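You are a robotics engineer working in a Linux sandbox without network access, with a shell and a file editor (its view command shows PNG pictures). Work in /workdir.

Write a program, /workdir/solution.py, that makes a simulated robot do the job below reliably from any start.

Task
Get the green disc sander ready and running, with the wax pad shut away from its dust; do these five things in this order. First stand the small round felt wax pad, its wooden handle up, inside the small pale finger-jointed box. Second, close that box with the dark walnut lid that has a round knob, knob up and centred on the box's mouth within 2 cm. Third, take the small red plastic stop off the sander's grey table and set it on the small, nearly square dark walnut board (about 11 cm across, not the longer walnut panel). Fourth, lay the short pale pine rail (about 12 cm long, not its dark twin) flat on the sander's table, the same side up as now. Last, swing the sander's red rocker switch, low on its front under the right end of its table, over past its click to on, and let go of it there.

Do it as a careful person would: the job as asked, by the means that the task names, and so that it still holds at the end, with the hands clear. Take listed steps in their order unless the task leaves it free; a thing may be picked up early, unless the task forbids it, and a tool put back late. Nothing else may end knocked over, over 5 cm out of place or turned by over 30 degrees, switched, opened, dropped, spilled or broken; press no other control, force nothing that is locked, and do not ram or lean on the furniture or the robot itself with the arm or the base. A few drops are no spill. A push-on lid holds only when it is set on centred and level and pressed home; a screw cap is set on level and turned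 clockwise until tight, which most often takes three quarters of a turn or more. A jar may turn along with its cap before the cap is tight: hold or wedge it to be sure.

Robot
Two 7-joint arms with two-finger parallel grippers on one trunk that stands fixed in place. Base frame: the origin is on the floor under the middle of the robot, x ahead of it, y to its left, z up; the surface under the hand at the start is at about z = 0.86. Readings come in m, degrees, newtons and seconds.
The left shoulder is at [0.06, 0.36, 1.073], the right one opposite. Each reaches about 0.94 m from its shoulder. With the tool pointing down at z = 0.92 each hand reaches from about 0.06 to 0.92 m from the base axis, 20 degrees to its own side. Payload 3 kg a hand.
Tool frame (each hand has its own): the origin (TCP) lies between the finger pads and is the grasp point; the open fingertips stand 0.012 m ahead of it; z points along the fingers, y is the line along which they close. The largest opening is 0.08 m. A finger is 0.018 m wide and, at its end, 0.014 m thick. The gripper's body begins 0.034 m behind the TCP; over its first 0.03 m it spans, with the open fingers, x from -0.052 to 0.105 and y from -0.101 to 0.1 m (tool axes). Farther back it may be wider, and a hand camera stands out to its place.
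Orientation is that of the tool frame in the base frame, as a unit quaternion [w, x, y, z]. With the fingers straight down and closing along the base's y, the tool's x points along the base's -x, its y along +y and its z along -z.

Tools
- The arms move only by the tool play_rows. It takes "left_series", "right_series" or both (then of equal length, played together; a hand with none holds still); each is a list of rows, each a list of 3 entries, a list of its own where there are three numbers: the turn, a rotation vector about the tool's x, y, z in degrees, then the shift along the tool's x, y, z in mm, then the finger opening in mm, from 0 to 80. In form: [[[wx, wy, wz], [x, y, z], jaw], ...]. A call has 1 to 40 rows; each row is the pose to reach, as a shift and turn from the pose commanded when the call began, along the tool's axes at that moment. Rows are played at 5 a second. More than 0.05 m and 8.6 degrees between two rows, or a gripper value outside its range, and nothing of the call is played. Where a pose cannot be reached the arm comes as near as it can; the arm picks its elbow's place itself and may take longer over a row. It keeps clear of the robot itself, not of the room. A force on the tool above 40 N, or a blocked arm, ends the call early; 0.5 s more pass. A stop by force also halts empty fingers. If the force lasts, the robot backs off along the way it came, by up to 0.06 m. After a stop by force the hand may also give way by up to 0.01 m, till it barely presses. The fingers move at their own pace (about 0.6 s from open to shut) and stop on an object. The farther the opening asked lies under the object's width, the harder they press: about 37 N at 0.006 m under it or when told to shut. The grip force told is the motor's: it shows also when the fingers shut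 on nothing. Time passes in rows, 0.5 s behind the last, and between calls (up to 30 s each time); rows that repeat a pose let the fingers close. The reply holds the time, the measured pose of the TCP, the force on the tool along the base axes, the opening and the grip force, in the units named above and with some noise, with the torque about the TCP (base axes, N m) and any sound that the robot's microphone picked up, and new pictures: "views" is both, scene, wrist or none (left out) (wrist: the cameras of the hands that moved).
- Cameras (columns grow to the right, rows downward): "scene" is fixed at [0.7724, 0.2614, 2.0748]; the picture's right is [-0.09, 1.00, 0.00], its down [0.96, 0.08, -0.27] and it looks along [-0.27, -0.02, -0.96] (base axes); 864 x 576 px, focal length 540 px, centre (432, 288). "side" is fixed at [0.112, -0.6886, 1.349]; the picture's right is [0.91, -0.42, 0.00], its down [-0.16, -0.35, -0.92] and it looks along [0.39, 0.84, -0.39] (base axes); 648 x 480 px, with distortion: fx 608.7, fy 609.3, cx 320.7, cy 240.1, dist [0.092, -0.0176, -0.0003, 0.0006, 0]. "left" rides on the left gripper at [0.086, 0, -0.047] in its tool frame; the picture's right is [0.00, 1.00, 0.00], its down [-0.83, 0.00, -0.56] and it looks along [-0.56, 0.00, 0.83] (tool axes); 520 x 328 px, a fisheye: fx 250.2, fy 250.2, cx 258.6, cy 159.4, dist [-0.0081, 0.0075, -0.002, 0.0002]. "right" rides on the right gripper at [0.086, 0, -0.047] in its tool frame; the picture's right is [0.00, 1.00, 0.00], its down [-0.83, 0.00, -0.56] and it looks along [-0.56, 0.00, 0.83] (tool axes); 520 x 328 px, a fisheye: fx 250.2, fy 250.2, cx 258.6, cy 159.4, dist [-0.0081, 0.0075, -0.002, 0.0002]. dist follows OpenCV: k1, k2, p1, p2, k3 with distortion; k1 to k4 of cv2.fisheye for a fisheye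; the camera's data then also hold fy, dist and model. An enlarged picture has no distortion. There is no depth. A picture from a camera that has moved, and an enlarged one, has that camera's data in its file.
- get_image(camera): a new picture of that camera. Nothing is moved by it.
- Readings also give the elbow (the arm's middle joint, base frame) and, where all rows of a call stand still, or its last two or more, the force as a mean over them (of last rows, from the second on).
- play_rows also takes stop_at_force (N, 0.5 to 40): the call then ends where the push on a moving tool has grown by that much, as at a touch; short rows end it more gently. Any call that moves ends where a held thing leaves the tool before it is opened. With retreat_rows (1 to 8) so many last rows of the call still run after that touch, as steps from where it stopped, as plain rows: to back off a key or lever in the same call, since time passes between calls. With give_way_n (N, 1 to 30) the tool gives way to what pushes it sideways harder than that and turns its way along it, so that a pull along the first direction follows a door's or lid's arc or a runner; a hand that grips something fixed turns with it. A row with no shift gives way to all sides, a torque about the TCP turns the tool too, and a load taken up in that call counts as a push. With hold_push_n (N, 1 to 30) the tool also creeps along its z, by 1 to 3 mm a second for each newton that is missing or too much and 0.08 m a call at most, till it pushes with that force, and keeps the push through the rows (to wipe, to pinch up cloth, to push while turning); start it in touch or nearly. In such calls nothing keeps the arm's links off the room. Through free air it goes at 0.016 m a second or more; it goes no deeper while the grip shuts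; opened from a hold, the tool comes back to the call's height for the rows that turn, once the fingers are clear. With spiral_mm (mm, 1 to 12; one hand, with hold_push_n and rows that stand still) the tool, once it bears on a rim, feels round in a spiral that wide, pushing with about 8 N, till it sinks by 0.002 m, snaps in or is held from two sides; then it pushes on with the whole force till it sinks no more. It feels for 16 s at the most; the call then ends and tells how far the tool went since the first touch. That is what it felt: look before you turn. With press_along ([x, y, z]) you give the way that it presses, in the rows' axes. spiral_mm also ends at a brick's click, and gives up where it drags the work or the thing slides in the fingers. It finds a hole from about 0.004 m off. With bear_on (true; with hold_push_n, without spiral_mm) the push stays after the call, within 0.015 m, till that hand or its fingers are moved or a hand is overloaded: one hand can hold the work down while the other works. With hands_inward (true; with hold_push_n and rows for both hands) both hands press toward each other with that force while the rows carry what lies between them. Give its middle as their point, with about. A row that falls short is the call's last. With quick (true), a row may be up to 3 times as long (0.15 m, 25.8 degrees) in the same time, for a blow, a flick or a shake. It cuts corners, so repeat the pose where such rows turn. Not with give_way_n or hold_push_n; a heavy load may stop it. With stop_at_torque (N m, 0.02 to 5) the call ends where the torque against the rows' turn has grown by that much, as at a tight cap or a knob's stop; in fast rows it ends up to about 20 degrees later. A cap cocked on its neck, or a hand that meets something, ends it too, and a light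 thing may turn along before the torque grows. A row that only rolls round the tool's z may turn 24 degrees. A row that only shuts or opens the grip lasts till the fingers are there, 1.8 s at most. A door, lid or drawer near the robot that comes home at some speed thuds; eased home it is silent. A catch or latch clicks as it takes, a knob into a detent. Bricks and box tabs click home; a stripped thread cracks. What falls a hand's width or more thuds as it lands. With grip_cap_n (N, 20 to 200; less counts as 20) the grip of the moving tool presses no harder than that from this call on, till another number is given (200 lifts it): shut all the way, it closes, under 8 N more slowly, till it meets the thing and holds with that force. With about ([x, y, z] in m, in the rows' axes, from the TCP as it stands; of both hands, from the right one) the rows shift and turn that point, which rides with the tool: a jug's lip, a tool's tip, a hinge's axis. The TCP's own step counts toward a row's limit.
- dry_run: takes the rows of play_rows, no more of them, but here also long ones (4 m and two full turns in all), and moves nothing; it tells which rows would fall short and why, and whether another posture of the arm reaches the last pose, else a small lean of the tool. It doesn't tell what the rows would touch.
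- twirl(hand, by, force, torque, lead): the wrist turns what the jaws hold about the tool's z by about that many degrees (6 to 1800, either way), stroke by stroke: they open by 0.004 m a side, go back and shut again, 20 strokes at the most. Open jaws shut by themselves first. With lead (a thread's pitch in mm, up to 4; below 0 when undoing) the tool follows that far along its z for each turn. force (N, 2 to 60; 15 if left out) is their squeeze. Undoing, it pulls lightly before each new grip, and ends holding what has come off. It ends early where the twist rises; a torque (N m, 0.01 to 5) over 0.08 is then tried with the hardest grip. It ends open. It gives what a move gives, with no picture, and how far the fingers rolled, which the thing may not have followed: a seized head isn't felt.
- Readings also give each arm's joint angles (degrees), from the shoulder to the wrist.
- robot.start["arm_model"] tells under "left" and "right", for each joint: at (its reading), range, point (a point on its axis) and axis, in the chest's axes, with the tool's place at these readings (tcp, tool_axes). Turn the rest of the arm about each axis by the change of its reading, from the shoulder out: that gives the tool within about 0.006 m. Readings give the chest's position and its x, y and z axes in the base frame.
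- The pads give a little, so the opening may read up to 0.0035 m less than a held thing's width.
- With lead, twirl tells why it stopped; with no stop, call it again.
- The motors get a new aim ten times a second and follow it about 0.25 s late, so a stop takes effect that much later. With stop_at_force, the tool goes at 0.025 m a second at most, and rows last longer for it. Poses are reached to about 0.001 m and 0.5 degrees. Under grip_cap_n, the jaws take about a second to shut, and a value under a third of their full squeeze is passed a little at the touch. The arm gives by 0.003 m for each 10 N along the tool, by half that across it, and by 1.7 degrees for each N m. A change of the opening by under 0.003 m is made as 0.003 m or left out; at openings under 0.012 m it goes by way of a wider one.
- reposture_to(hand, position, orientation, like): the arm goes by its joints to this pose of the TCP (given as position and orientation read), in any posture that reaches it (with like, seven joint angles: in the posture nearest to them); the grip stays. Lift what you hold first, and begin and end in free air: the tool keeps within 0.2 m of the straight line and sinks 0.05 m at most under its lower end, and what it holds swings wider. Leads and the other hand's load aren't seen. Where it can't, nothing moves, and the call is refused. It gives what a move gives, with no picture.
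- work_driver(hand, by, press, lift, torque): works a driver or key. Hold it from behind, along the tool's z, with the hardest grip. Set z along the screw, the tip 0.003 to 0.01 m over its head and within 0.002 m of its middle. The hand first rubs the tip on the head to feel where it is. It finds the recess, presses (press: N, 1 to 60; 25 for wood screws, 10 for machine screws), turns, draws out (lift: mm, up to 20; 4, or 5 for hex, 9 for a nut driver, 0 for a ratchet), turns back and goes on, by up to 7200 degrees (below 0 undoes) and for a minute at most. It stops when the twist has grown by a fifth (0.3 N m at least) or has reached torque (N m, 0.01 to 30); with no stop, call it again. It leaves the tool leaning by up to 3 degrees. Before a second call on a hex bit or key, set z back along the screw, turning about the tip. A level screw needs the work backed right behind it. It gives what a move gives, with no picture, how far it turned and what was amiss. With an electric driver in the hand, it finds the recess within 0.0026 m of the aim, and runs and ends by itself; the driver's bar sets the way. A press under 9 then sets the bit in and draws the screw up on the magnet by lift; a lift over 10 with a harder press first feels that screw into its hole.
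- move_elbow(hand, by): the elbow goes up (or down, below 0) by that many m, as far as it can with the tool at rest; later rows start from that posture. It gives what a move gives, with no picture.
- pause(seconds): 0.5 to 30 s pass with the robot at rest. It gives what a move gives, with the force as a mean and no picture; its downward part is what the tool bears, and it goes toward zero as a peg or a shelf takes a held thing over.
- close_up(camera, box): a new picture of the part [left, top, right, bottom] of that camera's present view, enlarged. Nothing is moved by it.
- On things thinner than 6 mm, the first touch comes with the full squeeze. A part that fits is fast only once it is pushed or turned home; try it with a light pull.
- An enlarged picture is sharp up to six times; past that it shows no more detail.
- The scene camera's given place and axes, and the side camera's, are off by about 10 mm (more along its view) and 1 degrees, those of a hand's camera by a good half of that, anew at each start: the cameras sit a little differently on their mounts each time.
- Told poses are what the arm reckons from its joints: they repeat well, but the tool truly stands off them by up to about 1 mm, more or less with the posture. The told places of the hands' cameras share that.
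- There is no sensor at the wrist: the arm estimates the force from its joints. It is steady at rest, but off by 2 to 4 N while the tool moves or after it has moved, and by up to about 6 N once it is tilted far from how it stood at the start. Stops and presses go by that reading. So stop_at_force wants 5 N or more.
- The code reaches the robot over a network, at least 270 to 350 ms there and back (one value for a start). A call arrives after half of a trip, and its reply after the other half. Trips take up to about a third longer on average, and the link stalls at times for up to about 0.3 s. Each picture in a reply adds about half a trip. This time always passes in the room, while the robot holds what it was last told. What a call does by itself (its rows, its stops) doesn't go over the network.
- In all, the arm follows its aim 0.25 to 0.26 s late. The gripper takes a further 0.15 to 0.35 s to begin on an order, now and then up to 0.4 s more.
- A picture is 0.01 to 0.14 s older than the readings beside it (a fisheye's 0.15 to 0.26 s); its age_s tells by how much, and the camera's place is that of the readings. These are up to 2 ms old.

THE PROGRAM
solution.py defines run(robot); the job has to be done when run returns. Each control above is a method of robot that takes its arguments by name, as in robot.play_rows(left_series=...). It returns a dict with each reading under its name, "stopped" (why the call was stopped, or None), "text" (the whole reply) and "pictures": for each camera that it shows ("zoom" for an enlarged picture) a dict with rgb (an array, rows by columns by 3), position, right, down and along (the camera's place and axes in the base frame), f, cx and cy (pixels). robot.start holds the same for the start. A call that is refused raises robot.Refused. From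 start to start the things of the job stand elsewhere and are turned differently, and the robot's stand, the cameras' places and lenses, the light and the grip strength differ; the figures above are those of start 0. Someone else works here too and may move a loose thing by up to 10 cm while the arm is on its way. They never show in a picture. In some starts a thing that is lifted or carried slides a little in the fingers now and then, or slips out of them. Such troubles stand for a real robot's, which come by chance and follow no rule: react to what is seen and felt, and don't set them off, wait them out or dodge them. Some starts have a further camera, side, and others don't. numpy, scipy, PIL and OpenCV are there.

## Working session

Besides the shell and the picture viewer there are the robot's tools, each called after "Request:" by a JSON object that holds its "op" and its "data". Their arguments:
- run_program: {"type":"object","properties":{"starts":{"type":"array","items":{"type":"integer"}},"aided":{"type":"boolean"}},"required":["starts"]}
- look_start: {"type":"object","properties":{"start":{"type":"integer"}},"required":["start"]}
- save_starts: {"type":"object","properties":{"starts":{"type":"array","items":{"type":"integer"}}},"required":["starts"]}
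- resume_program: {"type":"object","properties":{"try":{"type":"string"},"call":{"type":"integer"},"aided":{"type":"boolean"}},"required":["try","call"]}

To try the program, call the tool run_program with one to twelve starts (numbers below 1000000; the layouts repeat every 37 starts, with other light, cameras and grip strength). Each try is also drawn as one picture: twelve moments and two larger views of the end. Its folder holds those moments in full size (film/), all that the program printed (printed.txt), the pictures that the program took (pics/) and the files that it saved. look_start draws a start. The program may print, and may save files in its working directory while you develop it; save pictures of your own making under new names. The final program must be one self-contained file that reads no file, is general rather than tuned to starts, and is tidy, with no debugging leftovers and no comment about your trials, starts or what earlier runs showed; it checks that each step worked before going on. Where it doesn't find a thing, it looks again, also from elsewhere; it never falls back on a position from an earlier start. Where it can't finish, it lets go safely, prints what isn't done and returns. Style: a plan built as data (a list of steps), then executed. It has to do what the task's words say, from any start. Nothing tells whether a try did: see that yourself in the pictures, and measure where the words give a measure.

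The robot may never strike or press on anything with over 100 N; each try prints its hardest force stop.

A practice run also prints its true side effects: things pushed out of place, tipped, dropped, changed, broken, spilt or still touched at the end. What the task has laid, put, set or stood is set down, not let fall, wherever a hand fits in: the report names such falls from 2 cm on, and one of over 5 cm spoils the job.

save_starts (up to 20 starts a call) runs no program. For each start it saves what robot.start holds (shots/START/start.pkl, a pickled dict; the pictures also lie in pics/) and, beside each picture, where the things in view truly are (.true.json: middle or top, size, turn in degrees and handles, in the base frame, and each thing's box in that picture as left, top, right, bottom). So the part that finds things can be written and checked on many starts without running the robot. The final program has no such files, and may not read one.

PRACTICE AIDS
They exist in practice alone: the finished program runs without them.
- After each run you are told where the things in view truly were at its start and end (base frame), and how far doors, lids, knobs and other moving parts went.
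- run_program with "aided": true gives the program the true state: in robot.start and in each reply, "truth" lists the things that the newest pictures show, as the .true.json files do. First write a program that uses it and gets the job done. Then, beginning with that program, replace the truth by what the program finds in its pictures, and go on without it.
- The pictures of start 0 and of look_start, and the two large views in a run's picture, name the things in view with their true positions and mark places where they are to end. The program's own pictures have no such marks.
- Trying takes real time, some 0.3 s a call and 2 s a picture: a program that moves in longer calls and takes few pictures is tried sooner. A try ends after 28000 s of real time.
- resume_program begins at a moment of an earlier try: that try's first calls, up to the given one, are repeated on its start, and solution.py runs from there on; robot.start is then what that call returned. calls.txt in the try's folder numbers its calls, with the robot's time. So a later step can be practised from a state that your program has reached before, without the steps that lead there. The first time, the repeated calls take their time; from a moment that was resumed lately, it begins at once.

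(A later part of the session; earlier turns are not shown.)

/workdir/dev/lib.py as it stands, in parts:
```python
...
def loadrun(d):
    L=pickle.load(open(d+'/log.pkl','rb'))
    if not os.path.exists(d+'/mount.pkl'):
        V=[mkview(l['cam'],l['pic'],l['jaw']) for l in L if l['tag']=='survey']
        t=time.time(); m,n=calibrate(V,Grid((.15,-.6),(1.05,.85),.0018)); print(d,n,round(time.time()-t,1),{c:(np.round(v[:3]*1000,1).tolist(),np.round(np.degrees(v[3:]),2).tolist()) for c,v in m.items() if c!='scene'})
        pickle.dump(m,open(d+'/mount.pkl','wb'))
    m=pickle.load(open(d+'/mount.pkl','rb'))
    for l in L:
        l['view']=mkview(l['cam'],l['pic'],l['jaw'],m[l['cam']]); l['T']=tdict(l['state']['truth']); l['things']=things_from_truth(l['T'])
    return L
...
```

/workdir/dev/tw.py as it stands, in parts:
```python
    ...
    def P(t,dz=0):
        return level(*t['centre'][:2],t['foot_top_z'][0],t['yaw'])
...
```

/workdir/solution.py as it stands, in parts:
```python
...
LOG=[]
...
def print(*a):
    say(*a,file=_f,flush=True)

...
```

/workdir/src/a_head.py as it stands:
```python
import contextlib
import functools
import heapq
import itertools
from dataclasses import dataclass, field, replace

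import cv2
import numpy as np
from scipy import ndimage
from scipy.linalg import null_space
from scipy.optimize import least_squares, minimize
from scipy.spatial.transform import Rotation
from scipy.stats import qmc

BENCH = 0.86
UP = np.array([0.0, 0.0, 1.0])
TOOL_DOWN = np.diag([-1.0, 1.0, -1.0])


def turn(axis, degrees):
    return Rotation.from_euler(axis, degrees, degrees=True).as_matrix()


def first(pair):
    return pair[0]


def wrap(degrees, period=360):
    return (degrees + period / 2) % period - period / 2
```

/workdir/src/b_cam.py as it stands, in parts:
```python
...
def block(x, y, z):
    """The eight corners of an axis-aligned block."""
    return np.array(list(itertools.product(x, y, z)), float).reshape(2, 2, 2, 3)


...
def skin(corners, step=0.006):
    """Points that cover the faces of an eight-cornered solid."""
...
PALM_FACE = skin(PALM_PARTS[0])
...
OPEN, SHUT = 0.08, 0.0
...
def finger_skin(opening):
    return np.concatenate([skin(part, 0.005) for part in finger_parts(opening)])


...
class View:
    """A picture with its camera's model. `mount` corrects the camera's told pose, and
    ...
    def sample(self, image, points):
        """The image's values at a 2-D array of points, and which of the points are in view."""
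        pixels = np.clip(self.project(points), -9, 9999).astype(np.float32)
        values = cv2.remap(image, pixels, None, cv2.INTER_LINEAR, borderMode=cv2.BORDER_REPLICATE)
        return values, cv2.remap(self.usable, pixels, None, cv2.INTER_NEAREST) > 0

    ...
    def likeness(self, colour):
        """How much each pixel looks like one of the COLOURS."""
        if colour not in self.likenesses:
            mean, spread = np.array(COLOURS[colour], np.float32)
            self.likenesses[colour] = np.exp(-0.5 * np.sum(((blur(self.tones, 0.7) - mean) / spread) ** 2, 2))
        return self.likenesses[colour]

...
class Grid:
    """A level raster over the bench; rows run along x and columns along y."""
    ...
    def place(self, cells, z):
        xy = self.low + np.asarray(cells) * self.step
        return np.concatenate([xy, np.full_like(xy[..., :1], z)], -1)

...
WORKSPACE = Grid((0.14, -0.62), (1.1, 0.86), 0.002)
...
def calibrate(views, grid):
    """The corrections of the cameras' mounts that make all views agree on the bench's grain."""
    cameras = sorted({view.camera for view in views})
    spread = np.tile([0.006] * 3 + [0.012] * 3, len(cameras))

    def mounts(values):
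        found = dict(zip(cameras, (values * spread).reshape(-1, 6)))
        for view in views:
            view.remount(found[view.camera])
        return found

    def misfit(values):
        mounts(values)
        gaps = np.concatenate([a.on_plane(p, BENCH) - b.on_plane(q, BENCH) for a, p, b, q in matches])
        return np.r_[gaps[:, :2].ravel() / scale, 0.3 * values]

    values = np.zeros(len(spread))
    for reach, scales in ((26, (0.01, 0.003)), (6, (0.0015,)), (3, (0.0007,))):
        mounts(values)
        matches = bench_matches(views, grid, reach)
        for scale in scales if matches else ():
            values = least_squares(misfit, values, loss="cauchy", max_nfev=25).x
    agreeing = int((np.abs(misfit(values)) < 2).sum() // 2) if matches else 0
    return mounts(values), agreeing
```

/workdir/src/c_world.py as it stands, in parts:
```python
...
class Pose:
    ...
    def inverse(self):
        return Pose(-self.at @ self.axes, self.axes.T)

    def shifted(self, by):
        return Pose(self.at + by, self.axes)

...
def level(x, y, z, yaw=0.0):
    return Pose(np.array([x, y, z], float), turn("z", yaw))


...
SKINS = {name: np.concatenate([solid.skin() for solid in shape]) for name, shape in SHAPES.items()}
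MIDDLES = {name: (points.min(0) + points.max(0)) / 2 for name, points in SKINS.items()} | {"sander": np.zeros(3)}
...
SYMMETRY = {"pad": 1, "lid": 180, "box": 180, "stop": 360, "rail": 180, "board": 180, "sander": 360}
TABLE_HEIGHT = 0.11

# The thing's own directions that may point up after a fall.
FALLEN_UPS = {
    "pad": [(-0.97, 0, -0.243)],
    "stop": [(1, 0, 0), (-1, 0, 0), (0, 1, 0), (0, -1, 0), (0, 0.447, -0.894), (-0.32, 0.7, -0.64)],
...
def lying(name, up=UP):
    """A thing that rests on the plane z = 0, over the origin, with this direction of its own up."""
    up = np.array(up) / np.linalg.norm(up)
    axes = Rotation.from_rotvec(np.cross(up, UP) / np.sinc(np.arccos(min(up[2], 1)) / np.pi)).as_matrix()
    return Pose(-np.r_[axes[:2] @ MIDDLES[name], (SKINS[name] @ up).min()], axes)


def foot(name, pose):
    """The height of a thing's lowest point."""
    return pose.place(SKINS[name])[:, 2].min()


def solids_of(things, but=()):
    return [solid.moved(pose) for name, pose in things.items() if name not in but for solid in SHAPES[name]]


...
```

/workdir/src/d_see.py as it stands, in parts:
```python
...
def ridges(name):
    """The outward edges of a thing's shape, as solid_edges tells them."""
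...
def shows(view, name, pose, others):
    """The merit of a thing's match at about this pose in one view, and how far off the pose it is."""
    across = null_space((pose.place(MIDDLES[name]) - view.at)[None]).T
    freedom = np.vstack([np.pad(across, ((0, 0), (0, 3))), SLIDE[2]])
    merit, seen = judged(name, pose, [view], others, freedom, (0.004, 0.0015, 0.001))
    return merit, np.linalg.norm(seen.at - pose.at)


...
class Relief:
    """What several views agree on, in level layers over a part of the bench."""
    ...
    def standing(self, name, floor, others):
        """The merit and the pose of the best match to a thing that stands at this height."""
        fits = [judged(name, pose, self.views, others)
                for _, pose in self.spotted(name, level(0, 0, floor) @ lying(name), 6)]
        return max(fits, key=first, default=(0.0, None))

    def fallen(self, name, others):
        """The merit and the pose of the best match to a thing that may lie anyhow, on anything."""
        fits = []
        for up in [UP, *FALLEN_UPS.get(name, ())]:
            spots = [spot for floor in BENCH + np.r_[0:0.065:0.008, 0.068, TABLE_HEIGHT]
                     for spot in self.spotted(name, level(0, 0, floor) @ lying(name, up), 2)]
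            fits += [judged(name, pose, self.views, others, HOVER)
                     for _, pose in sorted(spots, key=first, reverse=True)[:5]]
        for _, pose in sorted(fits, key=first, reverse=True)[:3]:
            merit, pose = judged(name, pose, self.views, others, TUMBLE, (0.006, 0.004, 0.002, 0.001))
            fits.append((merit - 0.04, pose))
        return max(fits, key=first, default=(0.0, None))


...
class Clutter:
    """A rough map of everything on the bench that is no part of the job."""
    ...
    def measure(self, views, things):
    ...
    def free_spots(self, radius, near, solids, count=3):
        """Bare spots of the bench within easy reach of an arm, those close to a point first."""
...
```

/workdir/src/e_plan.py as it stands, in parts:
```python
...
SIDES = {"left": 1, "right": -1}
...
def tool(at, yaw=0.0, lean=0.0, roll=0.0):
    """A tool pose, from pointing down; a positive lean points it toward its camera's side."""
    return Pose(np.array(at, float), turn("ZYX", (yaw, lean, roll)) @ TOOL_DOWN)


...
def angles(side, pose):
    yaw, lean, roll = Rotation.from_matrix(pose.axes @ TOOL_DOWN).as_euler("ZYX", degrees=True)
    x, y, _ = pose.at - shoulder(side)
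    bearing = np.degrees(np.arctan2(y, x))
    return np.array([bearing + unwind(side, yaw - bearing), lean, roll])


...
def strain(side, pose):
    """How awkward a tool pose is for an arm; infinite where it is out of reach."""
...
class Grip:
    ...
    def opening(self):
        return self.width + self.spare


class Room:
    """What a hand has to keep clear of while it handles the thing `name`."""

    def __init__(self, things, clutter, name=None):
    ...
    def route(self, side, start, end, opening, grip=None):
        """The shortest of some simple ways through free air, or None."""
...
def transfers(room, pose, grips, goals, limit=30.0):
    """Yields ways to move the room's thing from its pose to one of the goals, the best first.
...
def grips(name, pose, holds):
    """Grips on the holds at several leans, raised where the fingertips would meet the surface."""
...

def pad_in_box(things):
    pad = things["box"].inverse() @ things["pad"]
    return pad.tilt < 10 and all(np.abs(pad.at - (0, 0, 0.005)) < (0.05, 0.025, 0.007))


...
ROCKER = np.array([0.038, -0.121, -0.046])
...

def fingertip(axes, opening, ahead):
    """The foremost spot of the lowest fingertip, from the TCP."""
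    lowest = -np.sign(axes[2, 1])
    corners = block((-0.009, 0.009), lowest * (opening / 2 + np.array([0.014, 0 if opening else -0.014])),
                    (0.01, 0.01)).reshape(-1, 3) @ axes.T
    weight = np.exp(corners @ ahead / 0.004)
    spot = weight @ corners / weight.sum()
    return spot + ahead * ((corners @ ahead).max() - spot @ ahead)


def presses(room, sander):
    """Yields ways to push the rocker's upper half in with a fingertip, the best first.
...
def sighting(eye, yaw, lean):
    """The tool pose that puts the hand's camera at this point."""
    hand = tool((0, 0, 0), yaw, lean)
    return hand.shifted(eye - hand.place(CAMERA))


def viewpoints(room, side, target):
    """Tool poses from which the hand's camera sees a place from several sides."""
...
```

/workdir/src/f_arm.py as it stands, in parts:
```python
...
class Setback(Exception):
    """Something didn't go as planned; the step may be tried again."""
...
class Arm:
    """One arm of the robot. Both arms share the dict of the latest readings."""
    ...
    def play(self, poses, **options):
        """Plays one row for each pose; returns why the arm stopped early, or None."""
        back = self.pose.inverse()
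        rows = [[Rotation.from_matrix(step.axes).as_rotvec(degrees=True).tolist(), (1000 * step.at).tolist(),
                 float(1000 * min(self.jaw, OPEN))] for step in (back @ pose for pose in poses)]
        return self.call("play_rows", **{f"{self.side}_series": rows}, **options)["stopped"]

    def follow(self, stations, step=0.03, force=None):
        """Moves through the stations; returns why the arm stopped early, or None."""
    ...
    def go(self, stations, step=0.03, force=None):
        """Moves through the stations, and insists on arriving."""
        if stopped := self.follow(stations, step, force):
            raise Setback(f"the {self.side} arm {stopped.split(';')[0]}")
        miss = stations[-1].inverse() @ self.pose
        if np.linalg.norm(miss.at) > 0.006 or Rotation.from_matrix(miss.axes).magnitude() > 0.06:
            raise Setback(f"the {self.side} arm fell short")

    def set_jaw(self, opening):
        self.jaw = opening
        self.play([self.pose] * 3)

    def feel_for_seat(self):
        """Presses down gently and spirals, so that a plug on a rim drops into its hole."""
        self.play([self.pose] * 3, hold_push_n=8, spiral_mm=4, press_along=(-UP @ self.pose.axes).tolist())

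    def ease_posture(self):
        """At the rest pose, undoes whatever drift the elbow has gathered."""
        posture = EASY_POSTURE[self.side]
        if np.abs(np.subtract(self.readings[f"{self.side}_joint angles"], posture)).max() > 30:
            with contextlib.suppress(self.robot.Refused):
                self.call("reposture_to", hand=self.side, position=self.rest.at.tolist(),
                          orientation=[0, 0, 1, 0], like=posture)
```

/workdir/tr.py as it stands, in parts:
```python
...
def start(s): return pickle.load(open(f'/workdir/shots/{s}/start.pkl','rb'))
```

```bash
cd /workdir && cat > src/g_scene.py <<'E'

# ---------------------------------------------------------------- keeping track of the bench

# Where each hand's camera goes for an overview: x, y, z, and the tool's yaw and lean.
TOUR = {
    "right": [(0.56, -0.42, 1.28, 0, 8), (0.5, -0.22, 1.28, -60, 12), (0.38, -0.2, 1.16, 0, 20),
              (0.55, -0.05, 1.28, 25, 12), (0.45, -0.1, 1.28, 90, 20), (0.6, -0.12, 1.28, 160, 20)],
    "left": [(0.58, 0.62, 1.28, 0, 8), (0.66, 0.42, 1.28, 25, -3), (0.5, 0.3, 1.28, 60, 12),
             (0.38, 0.3, 1.16, 0, 20), (0.62, 0.2, 1.28, -25, 5), (0.48, 0.42, 1.28, -90, 20),
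             (0.66, 0.45, 1.28, -160, 20)],
}
FOUND, CONFIRMED = 0.45, 0.38


class Scene:
    """What the robot knows of the bench, and its ways to find out more."""

    def __init__(self, robot):
        readings = dict(robot.start)
        self.robot = robot
        self.arms = {side: Arm(robot, readings, side) for side in SIDES}
        self.mounts = {camera: np.zeros(6) for camera in ("scene", *SIDES)}
        self.things, self.clutter = {}, Clutter()
        self.doubted, self.fallen, self.cleared = set(), set(), set()
        self.tours = 0

    def room(self, name=None):
        return Room(self.things, self.clutter, name)

    def travel(self, arm, goal, name=None, grip=None):
        """Moves a hand, and the thing that it holds if any, through free air."""
        way = self.room(name).route(arm.side, arm.pose, goal, grip.width if grip else arm.jaw, grip)
        if way is None:
            raise Setback(f"the {arm.side} arm has no free way")
        arm.go(way[1:])

    def park(self, arm):
        if np.linalg.norm(arm.pose.at - arm.rest.at) > 0.02:
            self.travel(arm, arm.rest)
            arm.ease_posture()

    def take(self, side):
        """Returns an arm to work with, after getting the other out of its way."""
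        for arm in self.arms.values():
            if arm.side != side:
                self.park(arm)
        self.arms[side].jaw = OPEN
        return self.arms[side]

    def view(self, camera, load=np.zeros((0, 3))):
        picture = self.robot.get_image(camera=camera)["pictures"][camera]
        if camera in self.arms:
            arm = self.arms[camera]
            load = np.vstack([load, arm.pose.place(np.vstack([finger_skin(round(arm.width, 3)), PALM_FACE]))])
        return View(camera, picture, self.mounts[camera], load)

    def views_from(self, side, poses):
        arm, views = self.take(side), []
        for pose in poses:
            with contextlib.suppress(Setback):
                self.travel(arm, pose)
                views.append(self.view(side))
        return views

    def tour(self):
        """Views of the whole bench; each tour takes them from other places."""
        offset = np.array([-0.04, 0.05 * (-1) ** self.tours, 0.03]) * min(self.tours, 1)
        self.tours += 1
        views = []
        for side, stops in TOUR.items():
            views += self.views_from(side, [sighting(eye + offset, yaw, lean) for *eye, yaw, lean in stops])
        self.take("right")
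        return views + [self.view("scene")]

    def survey(self):
        """Calibrates the cameras, finds the things of the job and maps the rest."""
        views = self.tour()
        self.mounts |= calibrate(views, WORKSPACE)
        relief = Relief(views, WORKSPACE)
        for name, floor in FLOORS.items():
            merit, pose = relief.standing(name, floor, solids_of(self.things))
            if pose is not None:
                self.things[name] = pose
            if merit < FOUND:
                self.doubted.add(name)
        self.clutter.measure(views, self.things)

    def searches(self, name):
        """Yields reliefs to look for a thing in: around where it was, then of the whole bench."""
        if name in self.things:
            x, y, z = self.things[name].at
            target = np.array([x, y, BENCH if name in self.fallen else min(z, BENCH + 0.07)])
            poses = {side: viewpoints(self.room(), side, target) for side in SIDES}
            side = max(SIDES, key=lambda side: len(poses[side]) - 3 * np.linalg.norm(self.arms[side].pose.at - target))
            if len(views := self.views_from(side, poses[side])) > 1:
                yield Relief(views, Grid(target - 0.18, target + 0.18, 0.002))
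        yield Relief(self.tour(), WORKSPACE)

    def locate(self, name):
        old, others = self.things.get(name), solids_of(self.things, [name])
        for relief in self.searches(name):
            merit = 0.0
            if name not in self.fallen and (old is None or old.tilt < 5):
                merit, pose = relief.standing(name, FLOORS[name] if old is None else foot(name, old), others)
            if merit < FOUND + 0.1 and name in FALLEN_UPS:
                merit, pose = relief.fallen(name, others)
            if merit > FOUND:
                if old is not None and np.linalg.norm(pose.at - old.at) < 0.005:
                    self.cleared.add(name)
                self.things[name] = pose
                self.doubted.discard(name)
                self.fallen.discard(name)
                return
        raise Setback(f"the {name} is nowhere to be seen")

    def settle_doubts(self, names):
        for name in names:
            if name in self.doubted:
                self.locate(name)

    def confirm(self, view, name, held=None):
        """Insists that a view shows a thing where it is believed to be, unless the view is blocked
        or a closer look has just cleared the same doubt."""
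        pose, others = self.things[name], solids_of(self.things, [name, held])
        in_view = view.sample(view.usable, ridges(name)[0][None] @ pose.axes.T + pose.at)[1].mean()
        if name in self.cleared or (held and in_view < 0.2):
            self.cleared.discard(name)
            return
        merit, offset = shows(view, name, pose, others)
        if merit < CONFIRMED or offset > 0.006:
            self.doubted.add(name)
            raise Setback(f"the {name} may not be where it was")
E
cat > src/h_job.py <<'E'

# ---------------------------------------------------------------- the job

ATTEMPTS = 7


@dataclass(frozen=True)
class Place:
    """A step that sets a thing down in or on a base."""
    what: str
    thing: str
    base: str
    holds: Callable
    goals: Callable
    done: Callable
    plugs_in: bool = False
    any_side_up: bool = False

    def perform(self, scene):
        set_down, tried = False, []
        for _ in range(ATTEMPTS):
            try:
                scene.settle_doubts(["sander", self.base, self.thing])
                if set_down and self.done(scene.things):
                    return True
                set_down = False
                move, final = self.plan(scene, tried)
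                arm = scene.take(move.side)
                self.pick(scene, arm, move, tried)
                self.deliver(scene, arm, move, final, tried)
                set_down = final
                self.inspect(scene, arm, move, final)
            except Setback as setback:
                print(f"{self.what}: {setback}")
        return not scene.doubted & {self.thing, self.base} and self.done(scene.things)

    def plan(self, scene, tried):
        """The best move, and whether it ends at the goal. Where none does, the thing goes to a bare
        spot first, to be stood up there or gripped anew."""
        room, pose = scene.room(self.thing), scene.things[self.thing]
        options = [replace(grip, cost=grip.cost + 5 * sum(map(grip.resembles, tried)))
                   for grip in grips(self.thing, pose, self.holds(pose))]
        goals = self.goals(scene.things)
        bare = on_bare_bench(room, pose)
        as_it_lies = lying(self.thing, pose.axes[2])
        for places, lies, final in ((goals, [(Pose(np.zeros(3)), 0)], True),
                                    (bare, nearly_upright(self.thing, pose), False),
                                    (goals if self.any_side_up else bare, [(as_it_lies, 0)], self.any_side_up)):
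            ends = [(place @ lie, cost + more) for place, cost in places for lie, more in lies]
            for move in itertools.islice(transfers(room, pose, options, ends), 12):
                if room.route(move.side, move.lift[-1], move.lower[-1], move.grip.width, move.grip):
                    return move, final
        scene.doubted.add(self.thing)
        raise Setback(f"there is no way to grip the {self.thing}")

    def pick(self, scene, arm, move, tried):
        scene.travel(arm, move.lift[-1])
        scene.confirm(scene.view(arm.side), self.thing)
        try:
            arm.set_jaw(move.grip.opening)
            arm.go(move.lift[-2::-1], 0.01, 12)
            arm.set_jaw(SHUT)
            if not arm.holds(move.grip):
                raise Setback(f"the fingers missed the {self.thing}")
        except Setback:
            tried.append(move.grip)
            scene.doubted.add(self.thing)
            arm.let_go(move.grip, move.lift)
            raise

    def deliver(self, scene, arm, move, final, tried):
        """Carries the held thing to its goal and sets it down; failing that, takes it back."""
        grip, way_up = move.grip, move.lift
        try:
            arm.go(move.lift[1:], 0.01)
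            way_up = []
            scene.travel(arm, move.lower[-1], self.thing, grip)
            if final and self.base != "sander":
                load = (arm.pose @ grip.tool.inverse()).place(SKINS[self.thing])
                scene.confirm(scene.view(arm.side, load), self.base, self.thing)
            way_up = move.lower
            arm.set_down(grip, move.lower, final and self.plugs_in)
        except Setback:
            if way_up:
                tried.append(grip)
            if way_up is move.lower:
                scene.doubted.add(self.base)
            self.take_back(scene, arm, move, way_up)
            raise
        x, y, _ = arm.pose.at - move.lower[0].at
        scene.things[self.thing] = settled(self.thing, move.goal).shifted([x, y, 0])
        arm.let_go(grip, move.lower)

    def take_back(self, scene, arm, move, way_up):
        """Empties the hand after a setback, and notes where to look for the thing."""
        scene.doubted.add(self.thing)
        try:
            if not arm.holds(move.grip):
                raise Setback("the hand is empty")
            arm.withdraw(way_up)
            scene.travel(arm, move.lift[-1], self.thing, move.grip)
            way_up = move.lift
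            arm.set_down(move.grip, move.lift)
        except Setback:
            if arm.holds(move.grip):
                arm.follow([arm.pose.shifted(-0.25 * UP)], 0.004, 8)
            x, y, _ = arm.pose.at
            scene.things[self.thing] = level(x, y, BENCH)
            scene.fallen.add(self.thing)
        arm.let_go(move.grip, way_up)

    def inspect(self, scene, arm, move, final):
        scene.doubted.add(self.thing)
        scene.cleared.discard(self.thing)
        if move.goal.tilt > 5:
            scene.fallen.add(self.thing)
            return
        arm.jaw = OPEN
        arm.go([arm.pose.shifted(0.02 * UP)])
        scene.confirm(scene.view(arm.side), self.thing)
        scene.doubted.discard(self.thing)


@dataclass(frozen=True)
class SwitchOn:
    """A step that pushes the sander's rocker over."""
    what: str

    def perform(self, scene):
        for attempt in range(3):
            try:
                scene.settle_doubts(["sander"])
                options = list(itertools.islice(presses(scene.room(), scene.things["sander"]), 2))
                if not options:
                    raise Setback("the switch is out of reach")
                self.press(scene, *options[attempt % len(options)])
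                return True
            except Setback as setback:
                print(f"{self.what}: {setback}")
                scene.doubted.add("sander")
        return False

    def press(self, scene, side, opening, stations):
        away, near, touching = stations
        arm, sander = scene.take(side), scene.things["sander"]
        scene.travel(arm, away)
        arm.set_jaw(opening)
        red_before, clicked = rocker_red(scene.view(side), sander), False
        try:
            arm.go([near], 0.01, 12)
            for depth in np.arange(0.001, 0.012, 0.002):
                stopped = arm.follow([touching.shifted(depth * sander.axes[:, 0])], 0.002, 12)
                clicked = arm.heard("click")
                if clicked or stopped:
                    break
            arm.follow([near], 0.004)
        finally:
            arm.follow([away], 0.01)
        if not clicked and rocker_red(scene.view(side), sander) < red_before + 0.05:
            raise Setback("the rocker has not gone over")


PLAN = [
    Place("stand the wax pad in the box", "pad", "box", pad_holds, in_box, pad_in_box),
    Place("close the box with its lid", "lid", "box", lid_holds, on_box, lid_on_box, plugs_in=True),
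    Place("set the stop on the walnut board", "stop", "board", stop_holds, on_board, stop_on_board, any_side_up=True),
    Place("lay the pine rail on the sander's table", "rail", "sander", rail_holds, on_table, rail_on_table),
    SwitchOn("switch the sander on"),
]


def run(robot):
    scene, steps = Scene(robot), list(PLAN)
    try:
        scene.survey()
        while steps and steps[0].perform(scene):
            print(f"Done: {steps.pop(0).what}")
    except (Setback, robot.Refused) as trouble:
        print(f"Giving up: {trouble}")
    for step in steps:
        print(f"Not done: {step.what}")
    for arm in scene.arms.values():
        with contextlib.suppress(Setback, robot.Refused):
            scene.park(arm)
E
python3 - <<'E'
def edit(f):
    global s,cur
    if cur: open(cur,'w').write(s)
    cur=f; s=open(f).read() if f else None
cur=None
def sub(a,b):
    global s
    assert s.count(a)==1,a; s=s.replace(a,b)
edit('src/a_head.py')
sub('from dataclasses','from collections.abc import Callable\nfrom dataclasses')
edit('src/b_cam.py')
sub('''    agreeing = int((np.abs(misfit(values)) < 2).sum() // 2) if matches else 0
    return mounts(values), agreeing
''','''    return mounts(values)
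''')
edit('src/c_world.py')
sub('''# The thing's own directions that may point up after a fall.
FALLEN_UPS = {
''','''# The heights on which the things stand at first, in the order in which they are looked for.
FLOORS = dict.fromkeys(("sander", "box", "lid", "board", "rail", "pad"), BENCH) | {"stop": BENCH + TABLE_HEIGHT}

# The things that are carried, and which other directions of theirs may point up after a fall.
FALLEN_UPS = {
    "lid": [],
''')
sub('''def solids_of(''','''def settled(name, pose):
    """Where a thing comes to stand when it is let go of a little askew."""
    if pose.tilt > 45:
        return pose
    x, y, _ = pose.at
    return level(x, y, foot(name, pose), pose.yaw)


def solids_of(''')
edit('src/d_see.py')
sub("*FALLEN_UPS.get(name, ())]","*FALLEN_UPS[name]]")
edit('src/e_plan.py')
sub('''        return self.width + self.spare
''','''        return self.width + self.spare

    def resembles(self, other):
        alike = np.abs(np.diag(self.tool.axes.T @ other.tool.axes))
        return np.linalg.norm(self.tool.at - other.tool.at) < 0.012 and alike.min() > 0.96
''')
sub('''def pad_in_box(''','''def on_bare_bench(room, pose):
    radius = np.linalg.norm(SKINS[room.name][:, :2], axis=1).max() + 0.01
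    spots = room.clutter.free_spots(radius, pose.at, room.solids[:-1])
    return [(level(*spot, yaw), rank / 2) for rank, spot in enumerate(spots) for yaw in range(0, 360, 20)]


def nearly_upright(name, pose):
    """Ways to let go of a thing, with their costs, after which it stands upright."""
    sideways = pose.axes[2] * (1, 1, 0) / np.hypot(*pose.axes[2, :2] + 1e-9)
    return [(lying(name, UP + np.tan(np.radians(tilt)) * sideways), (tilt / 15) ** 2)
            for tilt in ((0, 14, 28) if pose.tilt > 45 else (0,))]


def pad_in_box(''')
sub('''def fingertip(''','''def rocker_red(view, sander):
    """How much red shows from above where the rocker's green half sticks out while it is off."""
    spots = skin(block((0, 0.008), (-0.01, 0.01), (-0.012, 0.002)), 0.002) + ROCKER
    return view.sample(view.likeness("red"), sander.place(spots)[None])[0].mean()


def fingertip(''')
edit('src/f_arm.py')
sub('''    def feel_for_seat(self):
        """Presses down gently and spirals, so that a plug on a rim drops into its hole."""
        self.play([self.pose] * 3, hold_push_n=8, spiral_mm=4, press_along=(-UP @ self.pose.axes).tolist())
''','''    def holds(self, grip):
        return self.jaw == SHUT and 0.6 * grip.width < self.width < grip.width + 0.004

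    def heard(self, sound):
        return any(line.startswith("heard") and sound in line for line in self.readings["text"].splitlines())

    def set_down(self, grip, way_up, plugs_in=False):
        """Lowers the held thing, against the way up, until the surface bears it."""
        end, leg = way_up[0], way_up[1].at - way_up[0].at
        touched = (self.follow([*way_up[-2:0:-1], end.shifted(0.012 * leg / np.linalg.norm(leg))], 0.01, 12)
                   or self.follow([end, end.shifted(-0.008 * UP)], 0.002, 6))
        if touched and plugs_in and self.holds(grip) and 0.002 < (self.pose.at - end.at)[2] < 0.012:
            self.play([self.pose] * 3, hold_push_n=8, spiral_mm=4, press_along=(-UP @ self.pose.axes).tolist())
        if not self.holds(grip):
            raise Setback("the thing slipped out of the fingers")
        if not touched or (self.pose.at - end.at)[2] > 0.018:
            raise Setback("the surface isn't at the expected height")

    def withdraw(self, way_up):
        """Rejoins a way up from wherever on it the hand is."""
        if ahead := [station for station in way_up[1:] if station.at[2] > self.pose.at[2] - 0.002]:
            self.go(ahead, 0.01)

    def let_go(self, grip, way_up):
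        self.set_jaw(grip.opening)
        self.withdraw(way_up or [self.pose, self.pose.shifted(0.05 * UP)])
''')
edit(None)
E
sed -i 's/m,n=calibrate(V,Grid((.15,-.6),(1.05,.85),.0018))/m=calibrate(V,WORKSPACE); n=0/' dev/lib.py
cat > dev/wrap.py <<'E'


# ======== dev wrapper: logs truth, never feeds it to the program
import pickle,sys,time,traceback
_f=open('detail.txt','w'); LOG=[]
def log(*a): print(*a,file=_f,flush=True)
NAMES=dict(pad='felt wax pad',lid='walnut box lid',stop='red rail stop',board='walnut blank',rail='pegged pine rail',box='box mouth',sander='sander table')
TR={}
def tmid(k):
    t=TR.get(NAMES[k])
    if t is None: return None
    if k=='box': return np.array([*t['top'][:2],BENCH+.03]),t['yaw'],0
    if k=='sander': return np.array([t['top'][0]+.002,t['top'][1],.97]),t['yaw']+90,0
    c=np.array(t['centre'])
    if k=='rail': c=c+turn('z',t['yaw'])@[-.002,0,0]
    return c,t['yaw'],t.get('tilt',0)
def err(k,p):
    t=tmid(k)
    if t is None or p is None: return None
    return f"{np.round((p.place(MIDDLES[k])-t[0])*1000,1).tolist()} y{wrap(p.yaw-t[1],SYMMETRY[k]):.1f} tilt{p.tilt:.0f}/{t[2]}"
class Proxy:
    def __init__(s,r): s.r=r; s.Refused=r.Refused; s.start={k:v for k,v in r.start.items() if k!='truth'}; s.t=0; s.tag=''; s.note(r.start); s.state={}
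    def note(s,rep):
        seen=set()
        for t in rep.get('truth') or []:
            if t['name'] in seen: continue
            seen.add(t['name']); o=TR.get(t['name'])
            if o and 'centre' in t and 'centre' in o and t['name']!=NAMES.get(getattr(s,'held',None)) and np.linalg.norm(np.subtract(t['centre'],o['centre']))>.004: log('   TRUTH moved',t['name'],np.round(np.subtract(t['centre'],o['centre'])*1000),t.get('tilt'),'t',s.t)
            TR[t['name']]=t
    def __getattr__(s,n):
        if n=='held': return None
        def f(**a):
            if HOOK: HOOK(s,n,a)
            rep=getattr(s.r,n)(**a); s.t=rep.get('t',s.t); s.note(rep)
            s.state.update({k:v for k,v in rep.items() if k not in('pictures','text')})
            if rep.get('stopped'):
                side='left' if 'left_series' in a else 'right'; log('   stop:',rep['stopped'][:75],a.get('stop_at_force'),rep.get(side+'_position'),rep.get(side+'_contact_force'),rep.get(side+'_width'))
            for l in rep['text'].splitlines():
                if l.startswith('heard'): log('   ',l)
            if 'spiral_mm' in a: log('   spiral',rep['text'][-200:].replace('\n','|'))
            if n=='get_image': c=a['camera']; LOG.append(dict(tag=s.tag,cam=c,pic=rep['pictures'][c],jaw=s.state.get(c+'_width',0),state=dict(s.state)))
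            return {k:v for k,v in rep.items() if k!='truth'}
        return f
HOOK=None
def after(cls,name,fn,tag=None):
    o=getattr(cls,name) if cls else globals()[name]
    def w(*a,**k):
        t=time.time()
        if tag: P.tag=tag(*a) 
        try: r=o(*a,**k)
        except Setback as e: log('  ',name,'raised',e,'t',P.t); raise
        fn(r,time.time()-t,*a); return r
    setattr(cls,name,w) if cls else globals().__setitem__(name,w)
_run=run
def run(robot):
    global P; P=Proxy(robot); SC=[]
    def sv(r,dt,sc): SC.append(sc); log('survey',round(dt),'t',P.t,sc.doubted); pickle.dump(sc.mounts,open('mount.pkl','wb'))
    after(Scene,'survey',sv,lambda s:'survey')
    after(Relief,'standing',lambda r,dt,s,n,*a:log('  standing',n,round(r[0],2),err(n,r[1]),len(s.views)))
    after(Relief,'fallen',lambda r,dt,s,n,*a:log('  fallen',n,round(r[0],2),err(n,r[1]),len(s.views),round(dt)))
    after(Scene,'locate',lambda r,dt,s,n:log('  located',n,'t',P.t),lambda s,n:'locate_'+n)
    after(None,'shows',lambda r,dt,v,n,p,o:log('  shows',P.tag,n,round(r[0],2),round(r[1]*1000,1),err(n,p)))
    def pl(r,dt,st,*a): m=r[0]; log('plan',st.thing,m.side,round(m.cost,1),angles(m.side,m.lift[0]).round(),angles(m.side,m.lower[0]).round(),'w',round(m.grip.width*1000),'final',r[1],'tilt',round(m.goal.tilt),round(dt,1),'t',P.t)
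    after(Place,'plan',pl)
    def pk(r,dt,st,sc,arm,m,*a): P.held=st.thing; P.cur=(st,arm,m); log('  picked',arm.width,'t',P.t)
    after(Place,'pick',pk,lambda st,*a:'hover_'+st.thing)
    after(Place,'deliver',lambda *a:None,lambda st,*a:'over_'+st.thing)
    osd=Arm.set_down
    def sd(arm,grip,way,*a):
        if P.held=='rail': P.get_image(camera=arm.side)
        log('  inhand',err(P.held,arm.pose@grip.tool.inverse()),arm.width)
        try: osd(arm,grip,way,*a)
        finally: log('  down',np.round((arm.pose.at-way[0].at)*1000,1),'t',P.t)
    Arm.set_down=sd
    after(Place,'inspect',lambda *a:setattr(P,'held',None),lambda st,*a:'after_'+st.thing)
    after(None,'rocker_red',lambda r,*a:log('  red',round(float(r),3),TR.get('sander switch',{}).get('now')))
    after(SwitchOn,'press',lambda r,dt,st,sc,side,op,S:log('pressed',side,op,angles(side,S[2]).round(),round(float(rocker_red(sc.view(side),sc.things['sander'])),3)),lambda *a:'switch')
    try: _run(P); log('end t',P.t)
    except Exception: log(traceback.format_exc()); raise
    finally: pickle.dump(LOG,open('log.pkl','wb'))
E
cat src/[a-y]_*.py dev/wrap.py > solution.py; python3 -c "import solution"; python3 -m pyflakes solution.py 2>/dev/null | head; python3 - <<'E'
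exec(open('/workdir/dev/lib.py').read())
for side,st in TOUR.items():
    for *eye,yaw,lean in st:
        p=sighting(eye,yaw,lean); print(side,eye,yaw,p.at.round(2),round(strain(side,p),1),[round(strain(side,sighting(eye+np.array([-.04,k*.05,.03]),yaw,lean)),1) for k in (-1,1)])
E
```

```text
right [0.56, -0.42, 1.28] 0 [ 0.64 -0.42  1.22] 0.0 [np.float64(0.0), np.float64(0.0)]
right [0.5, -0.22, 1.28] -60 [ 0.54 -0.28  1.22] 0.1 [np.float64(0.1), np.float64(0.1)]
right [0.38, -0.2, 1.16] 0 [ 0.44 -0.2   1.09] 0.0 [np.float64(0.0), np.float64(0.0)]
right [0.55, -0.05, 1.28] 25 [ 0.62 -0.02  1.22] 2.9 [np.float64(0.0), inf]
right [0.45, -0.1, 1.28] 90 [ 0.45 -0.04  1.21] 0.0 [np.float64(0.1), np.float64(0.0)]
right [0.6, -0.12, 1.28] 160 [ 0.54 -0.1   1.21] 0.3 [np.float64(0.3), np.float64(0.3)]
left [0.58, 0.62, 1.28] 0 [0.66 0.62 1.22] 0.5 [np.float64(0.0), np.float64(0.8)]
left [0.66, 0.42, 1.28] 25 [0.74 0.46 1.24] 0.3 [np.float64(0.0), np.float64(0.0)]
left [0.5, 0.3, 1.28] 60 [0.54 0.36 1.22] 0.1 [np.float64(0.1), np.float64(0.1)]
left [0.38, 0.3, 1.16] 0 [0.44 0.3  1.09] 0.0 [np.float64(0.0), np.float64(0.0)]
left [0.62, 0.2, 1.28] -25 [0.69 0.17 1.23] 0.7 [np.float64(0.6), np.float64(0.0)]
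left [0.48, 0.42, 1.28] -90 [0.48 0.36 1.21] 0.1 [np.float64(0.1), np.float64(0.2)]
left [0.66, 0.45, 1.28] -160 [0.6  0.43 1.21] 0.4 [np.float64(0.4), np.float64(0.5)]
```

Request:
{"op": "run_program", "data": {"starts": [12,13,15], "aided": true}}

```text
start 12: the program ran to its end; ended at 277 s after 103 calls; force stops 0; side effects: none; picture: runs/011_start12/film.png
truly, at the start (base frame, m): felt wax pad middle [0.43, 0.171, 0.885], turned 170.0 degrees; finger-jointed box top [0.7, 0.01, 0.865], turned -90.0 degrees; walnut box lid middle [0.401, -0.13, 0.877], turned -90.0 degrees; box mouth top [0.7, 0.01, 0.916], turned -90.0 degrees; red rail stop middle [0.768, 0.312, 0.985], turned 69.0 degrees; walnut blank middle [0.806, 0.47, 0.868], turned 3.0 degrees; pegged pine rail middle [0.61, 0.44, 0.871], turned 179.0 degrees; sander table top [0.746, 0.24, 0.97], turned -90.0 degrees; sander switch middle [0.793, 0.119, 0.908], turned to -11.0 degrees (shut -11.0, open 11.0); head up button middle [0.575, -0.172, 0.911], slid to -0.0 (shut 0.0, open 0.002); carver power button middle [0.555, -0.128, 0.911], slid to -0.0 (shut 0.0, open 0.002); carriage forward button middle [0.575, -0.213, 0.911], slid to -0.0 (shut 0.0, open 0.002); head down button middle [0.532, -0.172, 0.911], slid to -0.0 (shut 0.0, open 0.002); carriage back button middle [0.532, -0.213, 0.911], slid to -0.0 (shut 0.0, open 0.002); gantry away button middle [0.575, -0.254, 0.911], slid to -0.0 (shut 0.0, open 0.002); gantry return button middle [0.532, -0.254, 0.911], slid to -0.0 (shut 0.0, open 0.002)
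truly, at the end (base frame, m): felt wax pad middle [0.695, 0.009, 0.89], turned 172.0 degrees; walnut box lid middle [0.694, 0.009, 0.933], turned -90.0 degrees; box mouth top [0.695, 0.009, 0.916], turned -90.0 degrees; red rail stop middle [0.806, 0.469, 0.891], turned 77.0 degrees; walnut blank middle [0.806, 0.47, 0.868], turned 3.0 degrees; pegged pine rail middle [0.745, 0.205, 0.981], turned 69.0 degrees; sander table top [0.746, 0.24, 0.97], turned -90.0 degrees; sander switch middle [0.793, 0.119, 0.908], turned to 10.9 degrees (shut -11.0, open 11.0); oil dish middle [0.56, 0.53, 0.875], turned -82.0 degrees; sanding block middle [0.575, 0.635, 0.875], turned -19.0 degrees
truly, parts that move: sander switch turns from -11 (shut) to 11 (open) degrees: -11 at the start, -11 to 10.9 on the way, 10.9 at the end; head up button slides from 0 (shut) to 2 (open) mm: -0 at the start, -0 to -0 on the way, -0 at the end; carver power button slides from 0 (shut) to 2 (open) mm: -0 at the start, -0 to -0 on the way, -0 at the end; carriage forward button slides from 0 (shut) to 2 (open) mm: -0 at the start, -0 to -0 on the way, -0 at the end; head down button slides from 0 (shut) to 2 (open) mm: -0 at the start, -0 to -0 on the way, -0 at the end; carriage back button slides from 0 (shut) to 2 (open) mm: -0 at the start, -0 to -0 on the way, -0 at the end; gantry away button slides from 0 (shut) to 2 (open) mm: -0 at the start, -0 to -0 on the way, -0 at the end; gantry return button slides from 0 (shut) to 2 (open) mm: -0 at the start, -0 to -0 on the way, -0 at the end
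Done: stand the wax pad in the box
Done: close the box with its lid
Done: set the stop on the walnut board
Done: lay the pine rail on the sander's table
Done: switch the sander on

start 13: the program ran to its end; ended at 336 s after 138 calls; force stops 0; side effects: none; picture: runs/011_start13/film.png
truly, at the start (base frame, m): felt wax pad middle [0.494, 0.126, 0.885], turned 122.0 degrees; finger-jointed box top [0.7, 0.11, 0.865], turned -90.0 degrees; walnut box lid middle [0.381, 0.254, 0.877], turned -90.0 degrees; box mouth top [0.7, 0.11, 0.916], turned -90.0 degrees; red rail stop middle [0.78, 0.422, 0.985], turned 123.0 degrees; walnut blank middle [0.822, 0.597, 0.868], turned 15.0 degrees; pegged pine rail middle [0.609, 0.498, 0.871], turned -177.0 degrees; sander table top [0.746, 0.34, 0.97], turned -90.0 degrees; sander switch middle [0.793, 0.219, 0.908], turned to -11.0 degrees (shut -11.0, open 11.0); carver power button middle [0.555, -0.028, 0.911], slid to -0.0 (shut 0.0, open 0.002); head down button middle [0.532, -0.072, 0.911], slid to -0.0 (shut 0.0, open 0.002); head up button middle [0.575, -0.072, 0.911], slid to -0.0 (shut 0.0, open 0.002); carriage back button middle [0.532, -0.113, 0.911], slid to -0.0 (shut 0.0, open 0.002); oil dish middle [0.56, 0.63, 0.875], turned -82.0 degrees; pegged walnut rail middle [0.602, 0.415, 0.871], turned 7.0 degrees; carriage forward button middle [0.575, -0.113, 0.911], slid to -0.0 (shut 0.0, open 0.002)
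truly, at the end (base frame, m): felt wax pad middle [0.7, 0.111, 0.89], turned 119.0 degrees; walnut box lid middle [0.7, 0.111, 0.933], turned -90.0 degrees; box mouth top [0.7, 0.11, 0.916], turned -90.0 degrees; red rail stop middle [0.822, 0.598, 0.891], turned 161.0 degrees; walnut blank middle [0.822, 0.597, 0.868], turned 15.0 degrees; pegged pine rail middle [0.744, 0.302, 0.981], turned -111.0 degrees; sander table top [0.746, 0.34, 0.97], turned -90.0 degrees; sander switch middle [0.793, 0.219, 0.908], turned to 10.9 degrees (shut -11.0, open 11.0); oil dish middle [0.56, 0.63, 0.875], turned -82.0 degrees
truly, parts that move: sander switch turns from -11 (shut) to 11 (open) degrees: -11 at the start, -11 to 10.9 on the way, 10.9 at the end; carver power button slides from 0 (shut) to 2 (open) mm: -0 at the start, -0 to -0 on the way, -0 at the end; head down button slides from 0 (shut) to 2 (open) mm: -0 at the start, -0 to -0 on the way, -0 at the end; head up button slides from 0 (shut) to 2 (open) mm: -0 at the start, -0 to -0 on the way, -0 at the end; carriage back button slides from 0 (shut) to 2 (open) mm: -0 at the start, -0 to -0 on the way, -0 at the end; carriage forward button slides from 0 (shut) to 2 (open) mm: -0 at the start, -0 to -0 on the way, -0 at the end; gantry return button slides from 0 (shut) to 2 (open) mm: -0 at the start, -0 to -0 on the way, -0 at the end; gantry away button slides from 0 (shut) to 2 (open) mm: -0 at the start, -0 to -0 on the way, -0 at the end
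Done: stand the wax pad in the box
close the box with its lid: the box may not be where it was
Done: close the box with its lid
Done: set the stop on the walnut board
Done: lay the pine rail on the sander's table
Done: switch the sander on

start 15: the program ran to its end; ended at 320 s after 116 calls; force stops 0; side effects: none; picture: runs/011_start15/film.png
truly, at the start (base frame, m): felt wax pad middle [0.33, 0.126, 0.885], turned -154.0 degrees; finger-jointed box top [0.7, 0.11, 0.865], turned -90.0 degrees; walnut box lid middle [0.433, 0.018, 0.877], turned -90.0 degrees; box mouth top [0.7, 0.11, 0.916], turned -90.0 degrees; red rail stop middle [0.764, 0.376, 0.985], turned 126.0 degrees; walnut blank middle [0.802, 0.574, 0.868], turned -129.0 degrees; pegged pine rail middle [0.433, 0.467, 0.871], turned 54.0 degrees; sander table top [0.746, 0.34, 0.97], turned -90.0 degrees; sander switch middle [0.793, 0.219, 0.908], turned to -11.0 degrees (shut -11.0, open 11.0); carver power button middle [0.555, -0.028, 0.911], slid to -0.0 (shut 0.0, open 0.002); head down button middle [0.532, -0.072, 0.911], slid to -0.0 (shut 0.0, open 0.002); head up button middle [0.575, -0.072, 0.911], slid to -0.0 (shut 0.0, open 0.002); carriage back button middle [0.532, -0.113, 0.911], slid to -0.0 (shut 0.0, open 0.002); carriage forward button middle [0.575, -0.113, 0.911], slid to -0.0 (shut 0.0, open 0.002); gantry return button middle [0.532, -0.154, 0.911], slid to -0.0 (shut 0.0, open 0.002); gantry away button middle [0.575, -0.154, 0.911], slid to -0.0 (shut 0.0, open 0.002)
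truly, at the end (base frame, m): felt wax pad middle [0.698, 0.116, 0.89], turned -143.0 degrees; walnut box lid middle [0.697, 0.116, 0.933], turned -90.0 degrees; box mouth top [0.697, 0.115, 0.916], turned -90.0 degrees; red rail stop middle [0.803, 0.583, 0.891], turned 14.0 degrees; walnut blank middle [0.802, 0.574, 0.868], turned -129.0 degrees; pegged pine rail middle [0.748, 0.305, 0.981], turned 69.0 degrees; sander table top [0.746, 0.34, 0.97], turned -90.0 degrees; sander switch middle [0.793, 0.219, 0.908], turned to 10.9 degrees (shut -11.0, open 11.0); oil dish middle [0.56, 0.63, 0.875], turned -82.0 degrees
truly, parts that move: sander switch turns from -11 (shut) to 11 (open) degrees: -11 at the start, -11 to 10.9 on the way, 10.9 at the end; carver power button slides from 0 (shut) to 2 (open) mm: -0 at the start, -0 to -0 on the way, -0 at the end; head down button slides from 0 (shut) to 2 (open) mm: -0 at the start, -0 to -0 on the way, -0 at the end; head up button slides from 0 (shut) to 2 (open) mm: -0 at the start, -0 to -0 on the way, -0 at the end; carriage back button slides from 0 (shut) to 2 (open) mm: -0 at the start, -0 to -0 on the way, -0 at the end; carriage forward button slides from 0 (shut) to 2 (open) mm: -0 at the start, -0 to -0 on the way, -0 at the end; gantry return button slides from 0 (shut) to 2 (open) mm: -0 at the start, -0 to -0 on the way, -0 at the end; gantry away button slides from 0 (shut) to 2 (open) mm: -0 at the start, -0 to -0 on the way, -0 at the end
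Done: stand the wax pad in the box
Done: close the box with its lid
set the stop on the walnut board: the stop may not be where it was
Done: set the stop on the walnut board
Done: lay the pine rail on the sander's table
Done: switch the sander on
```

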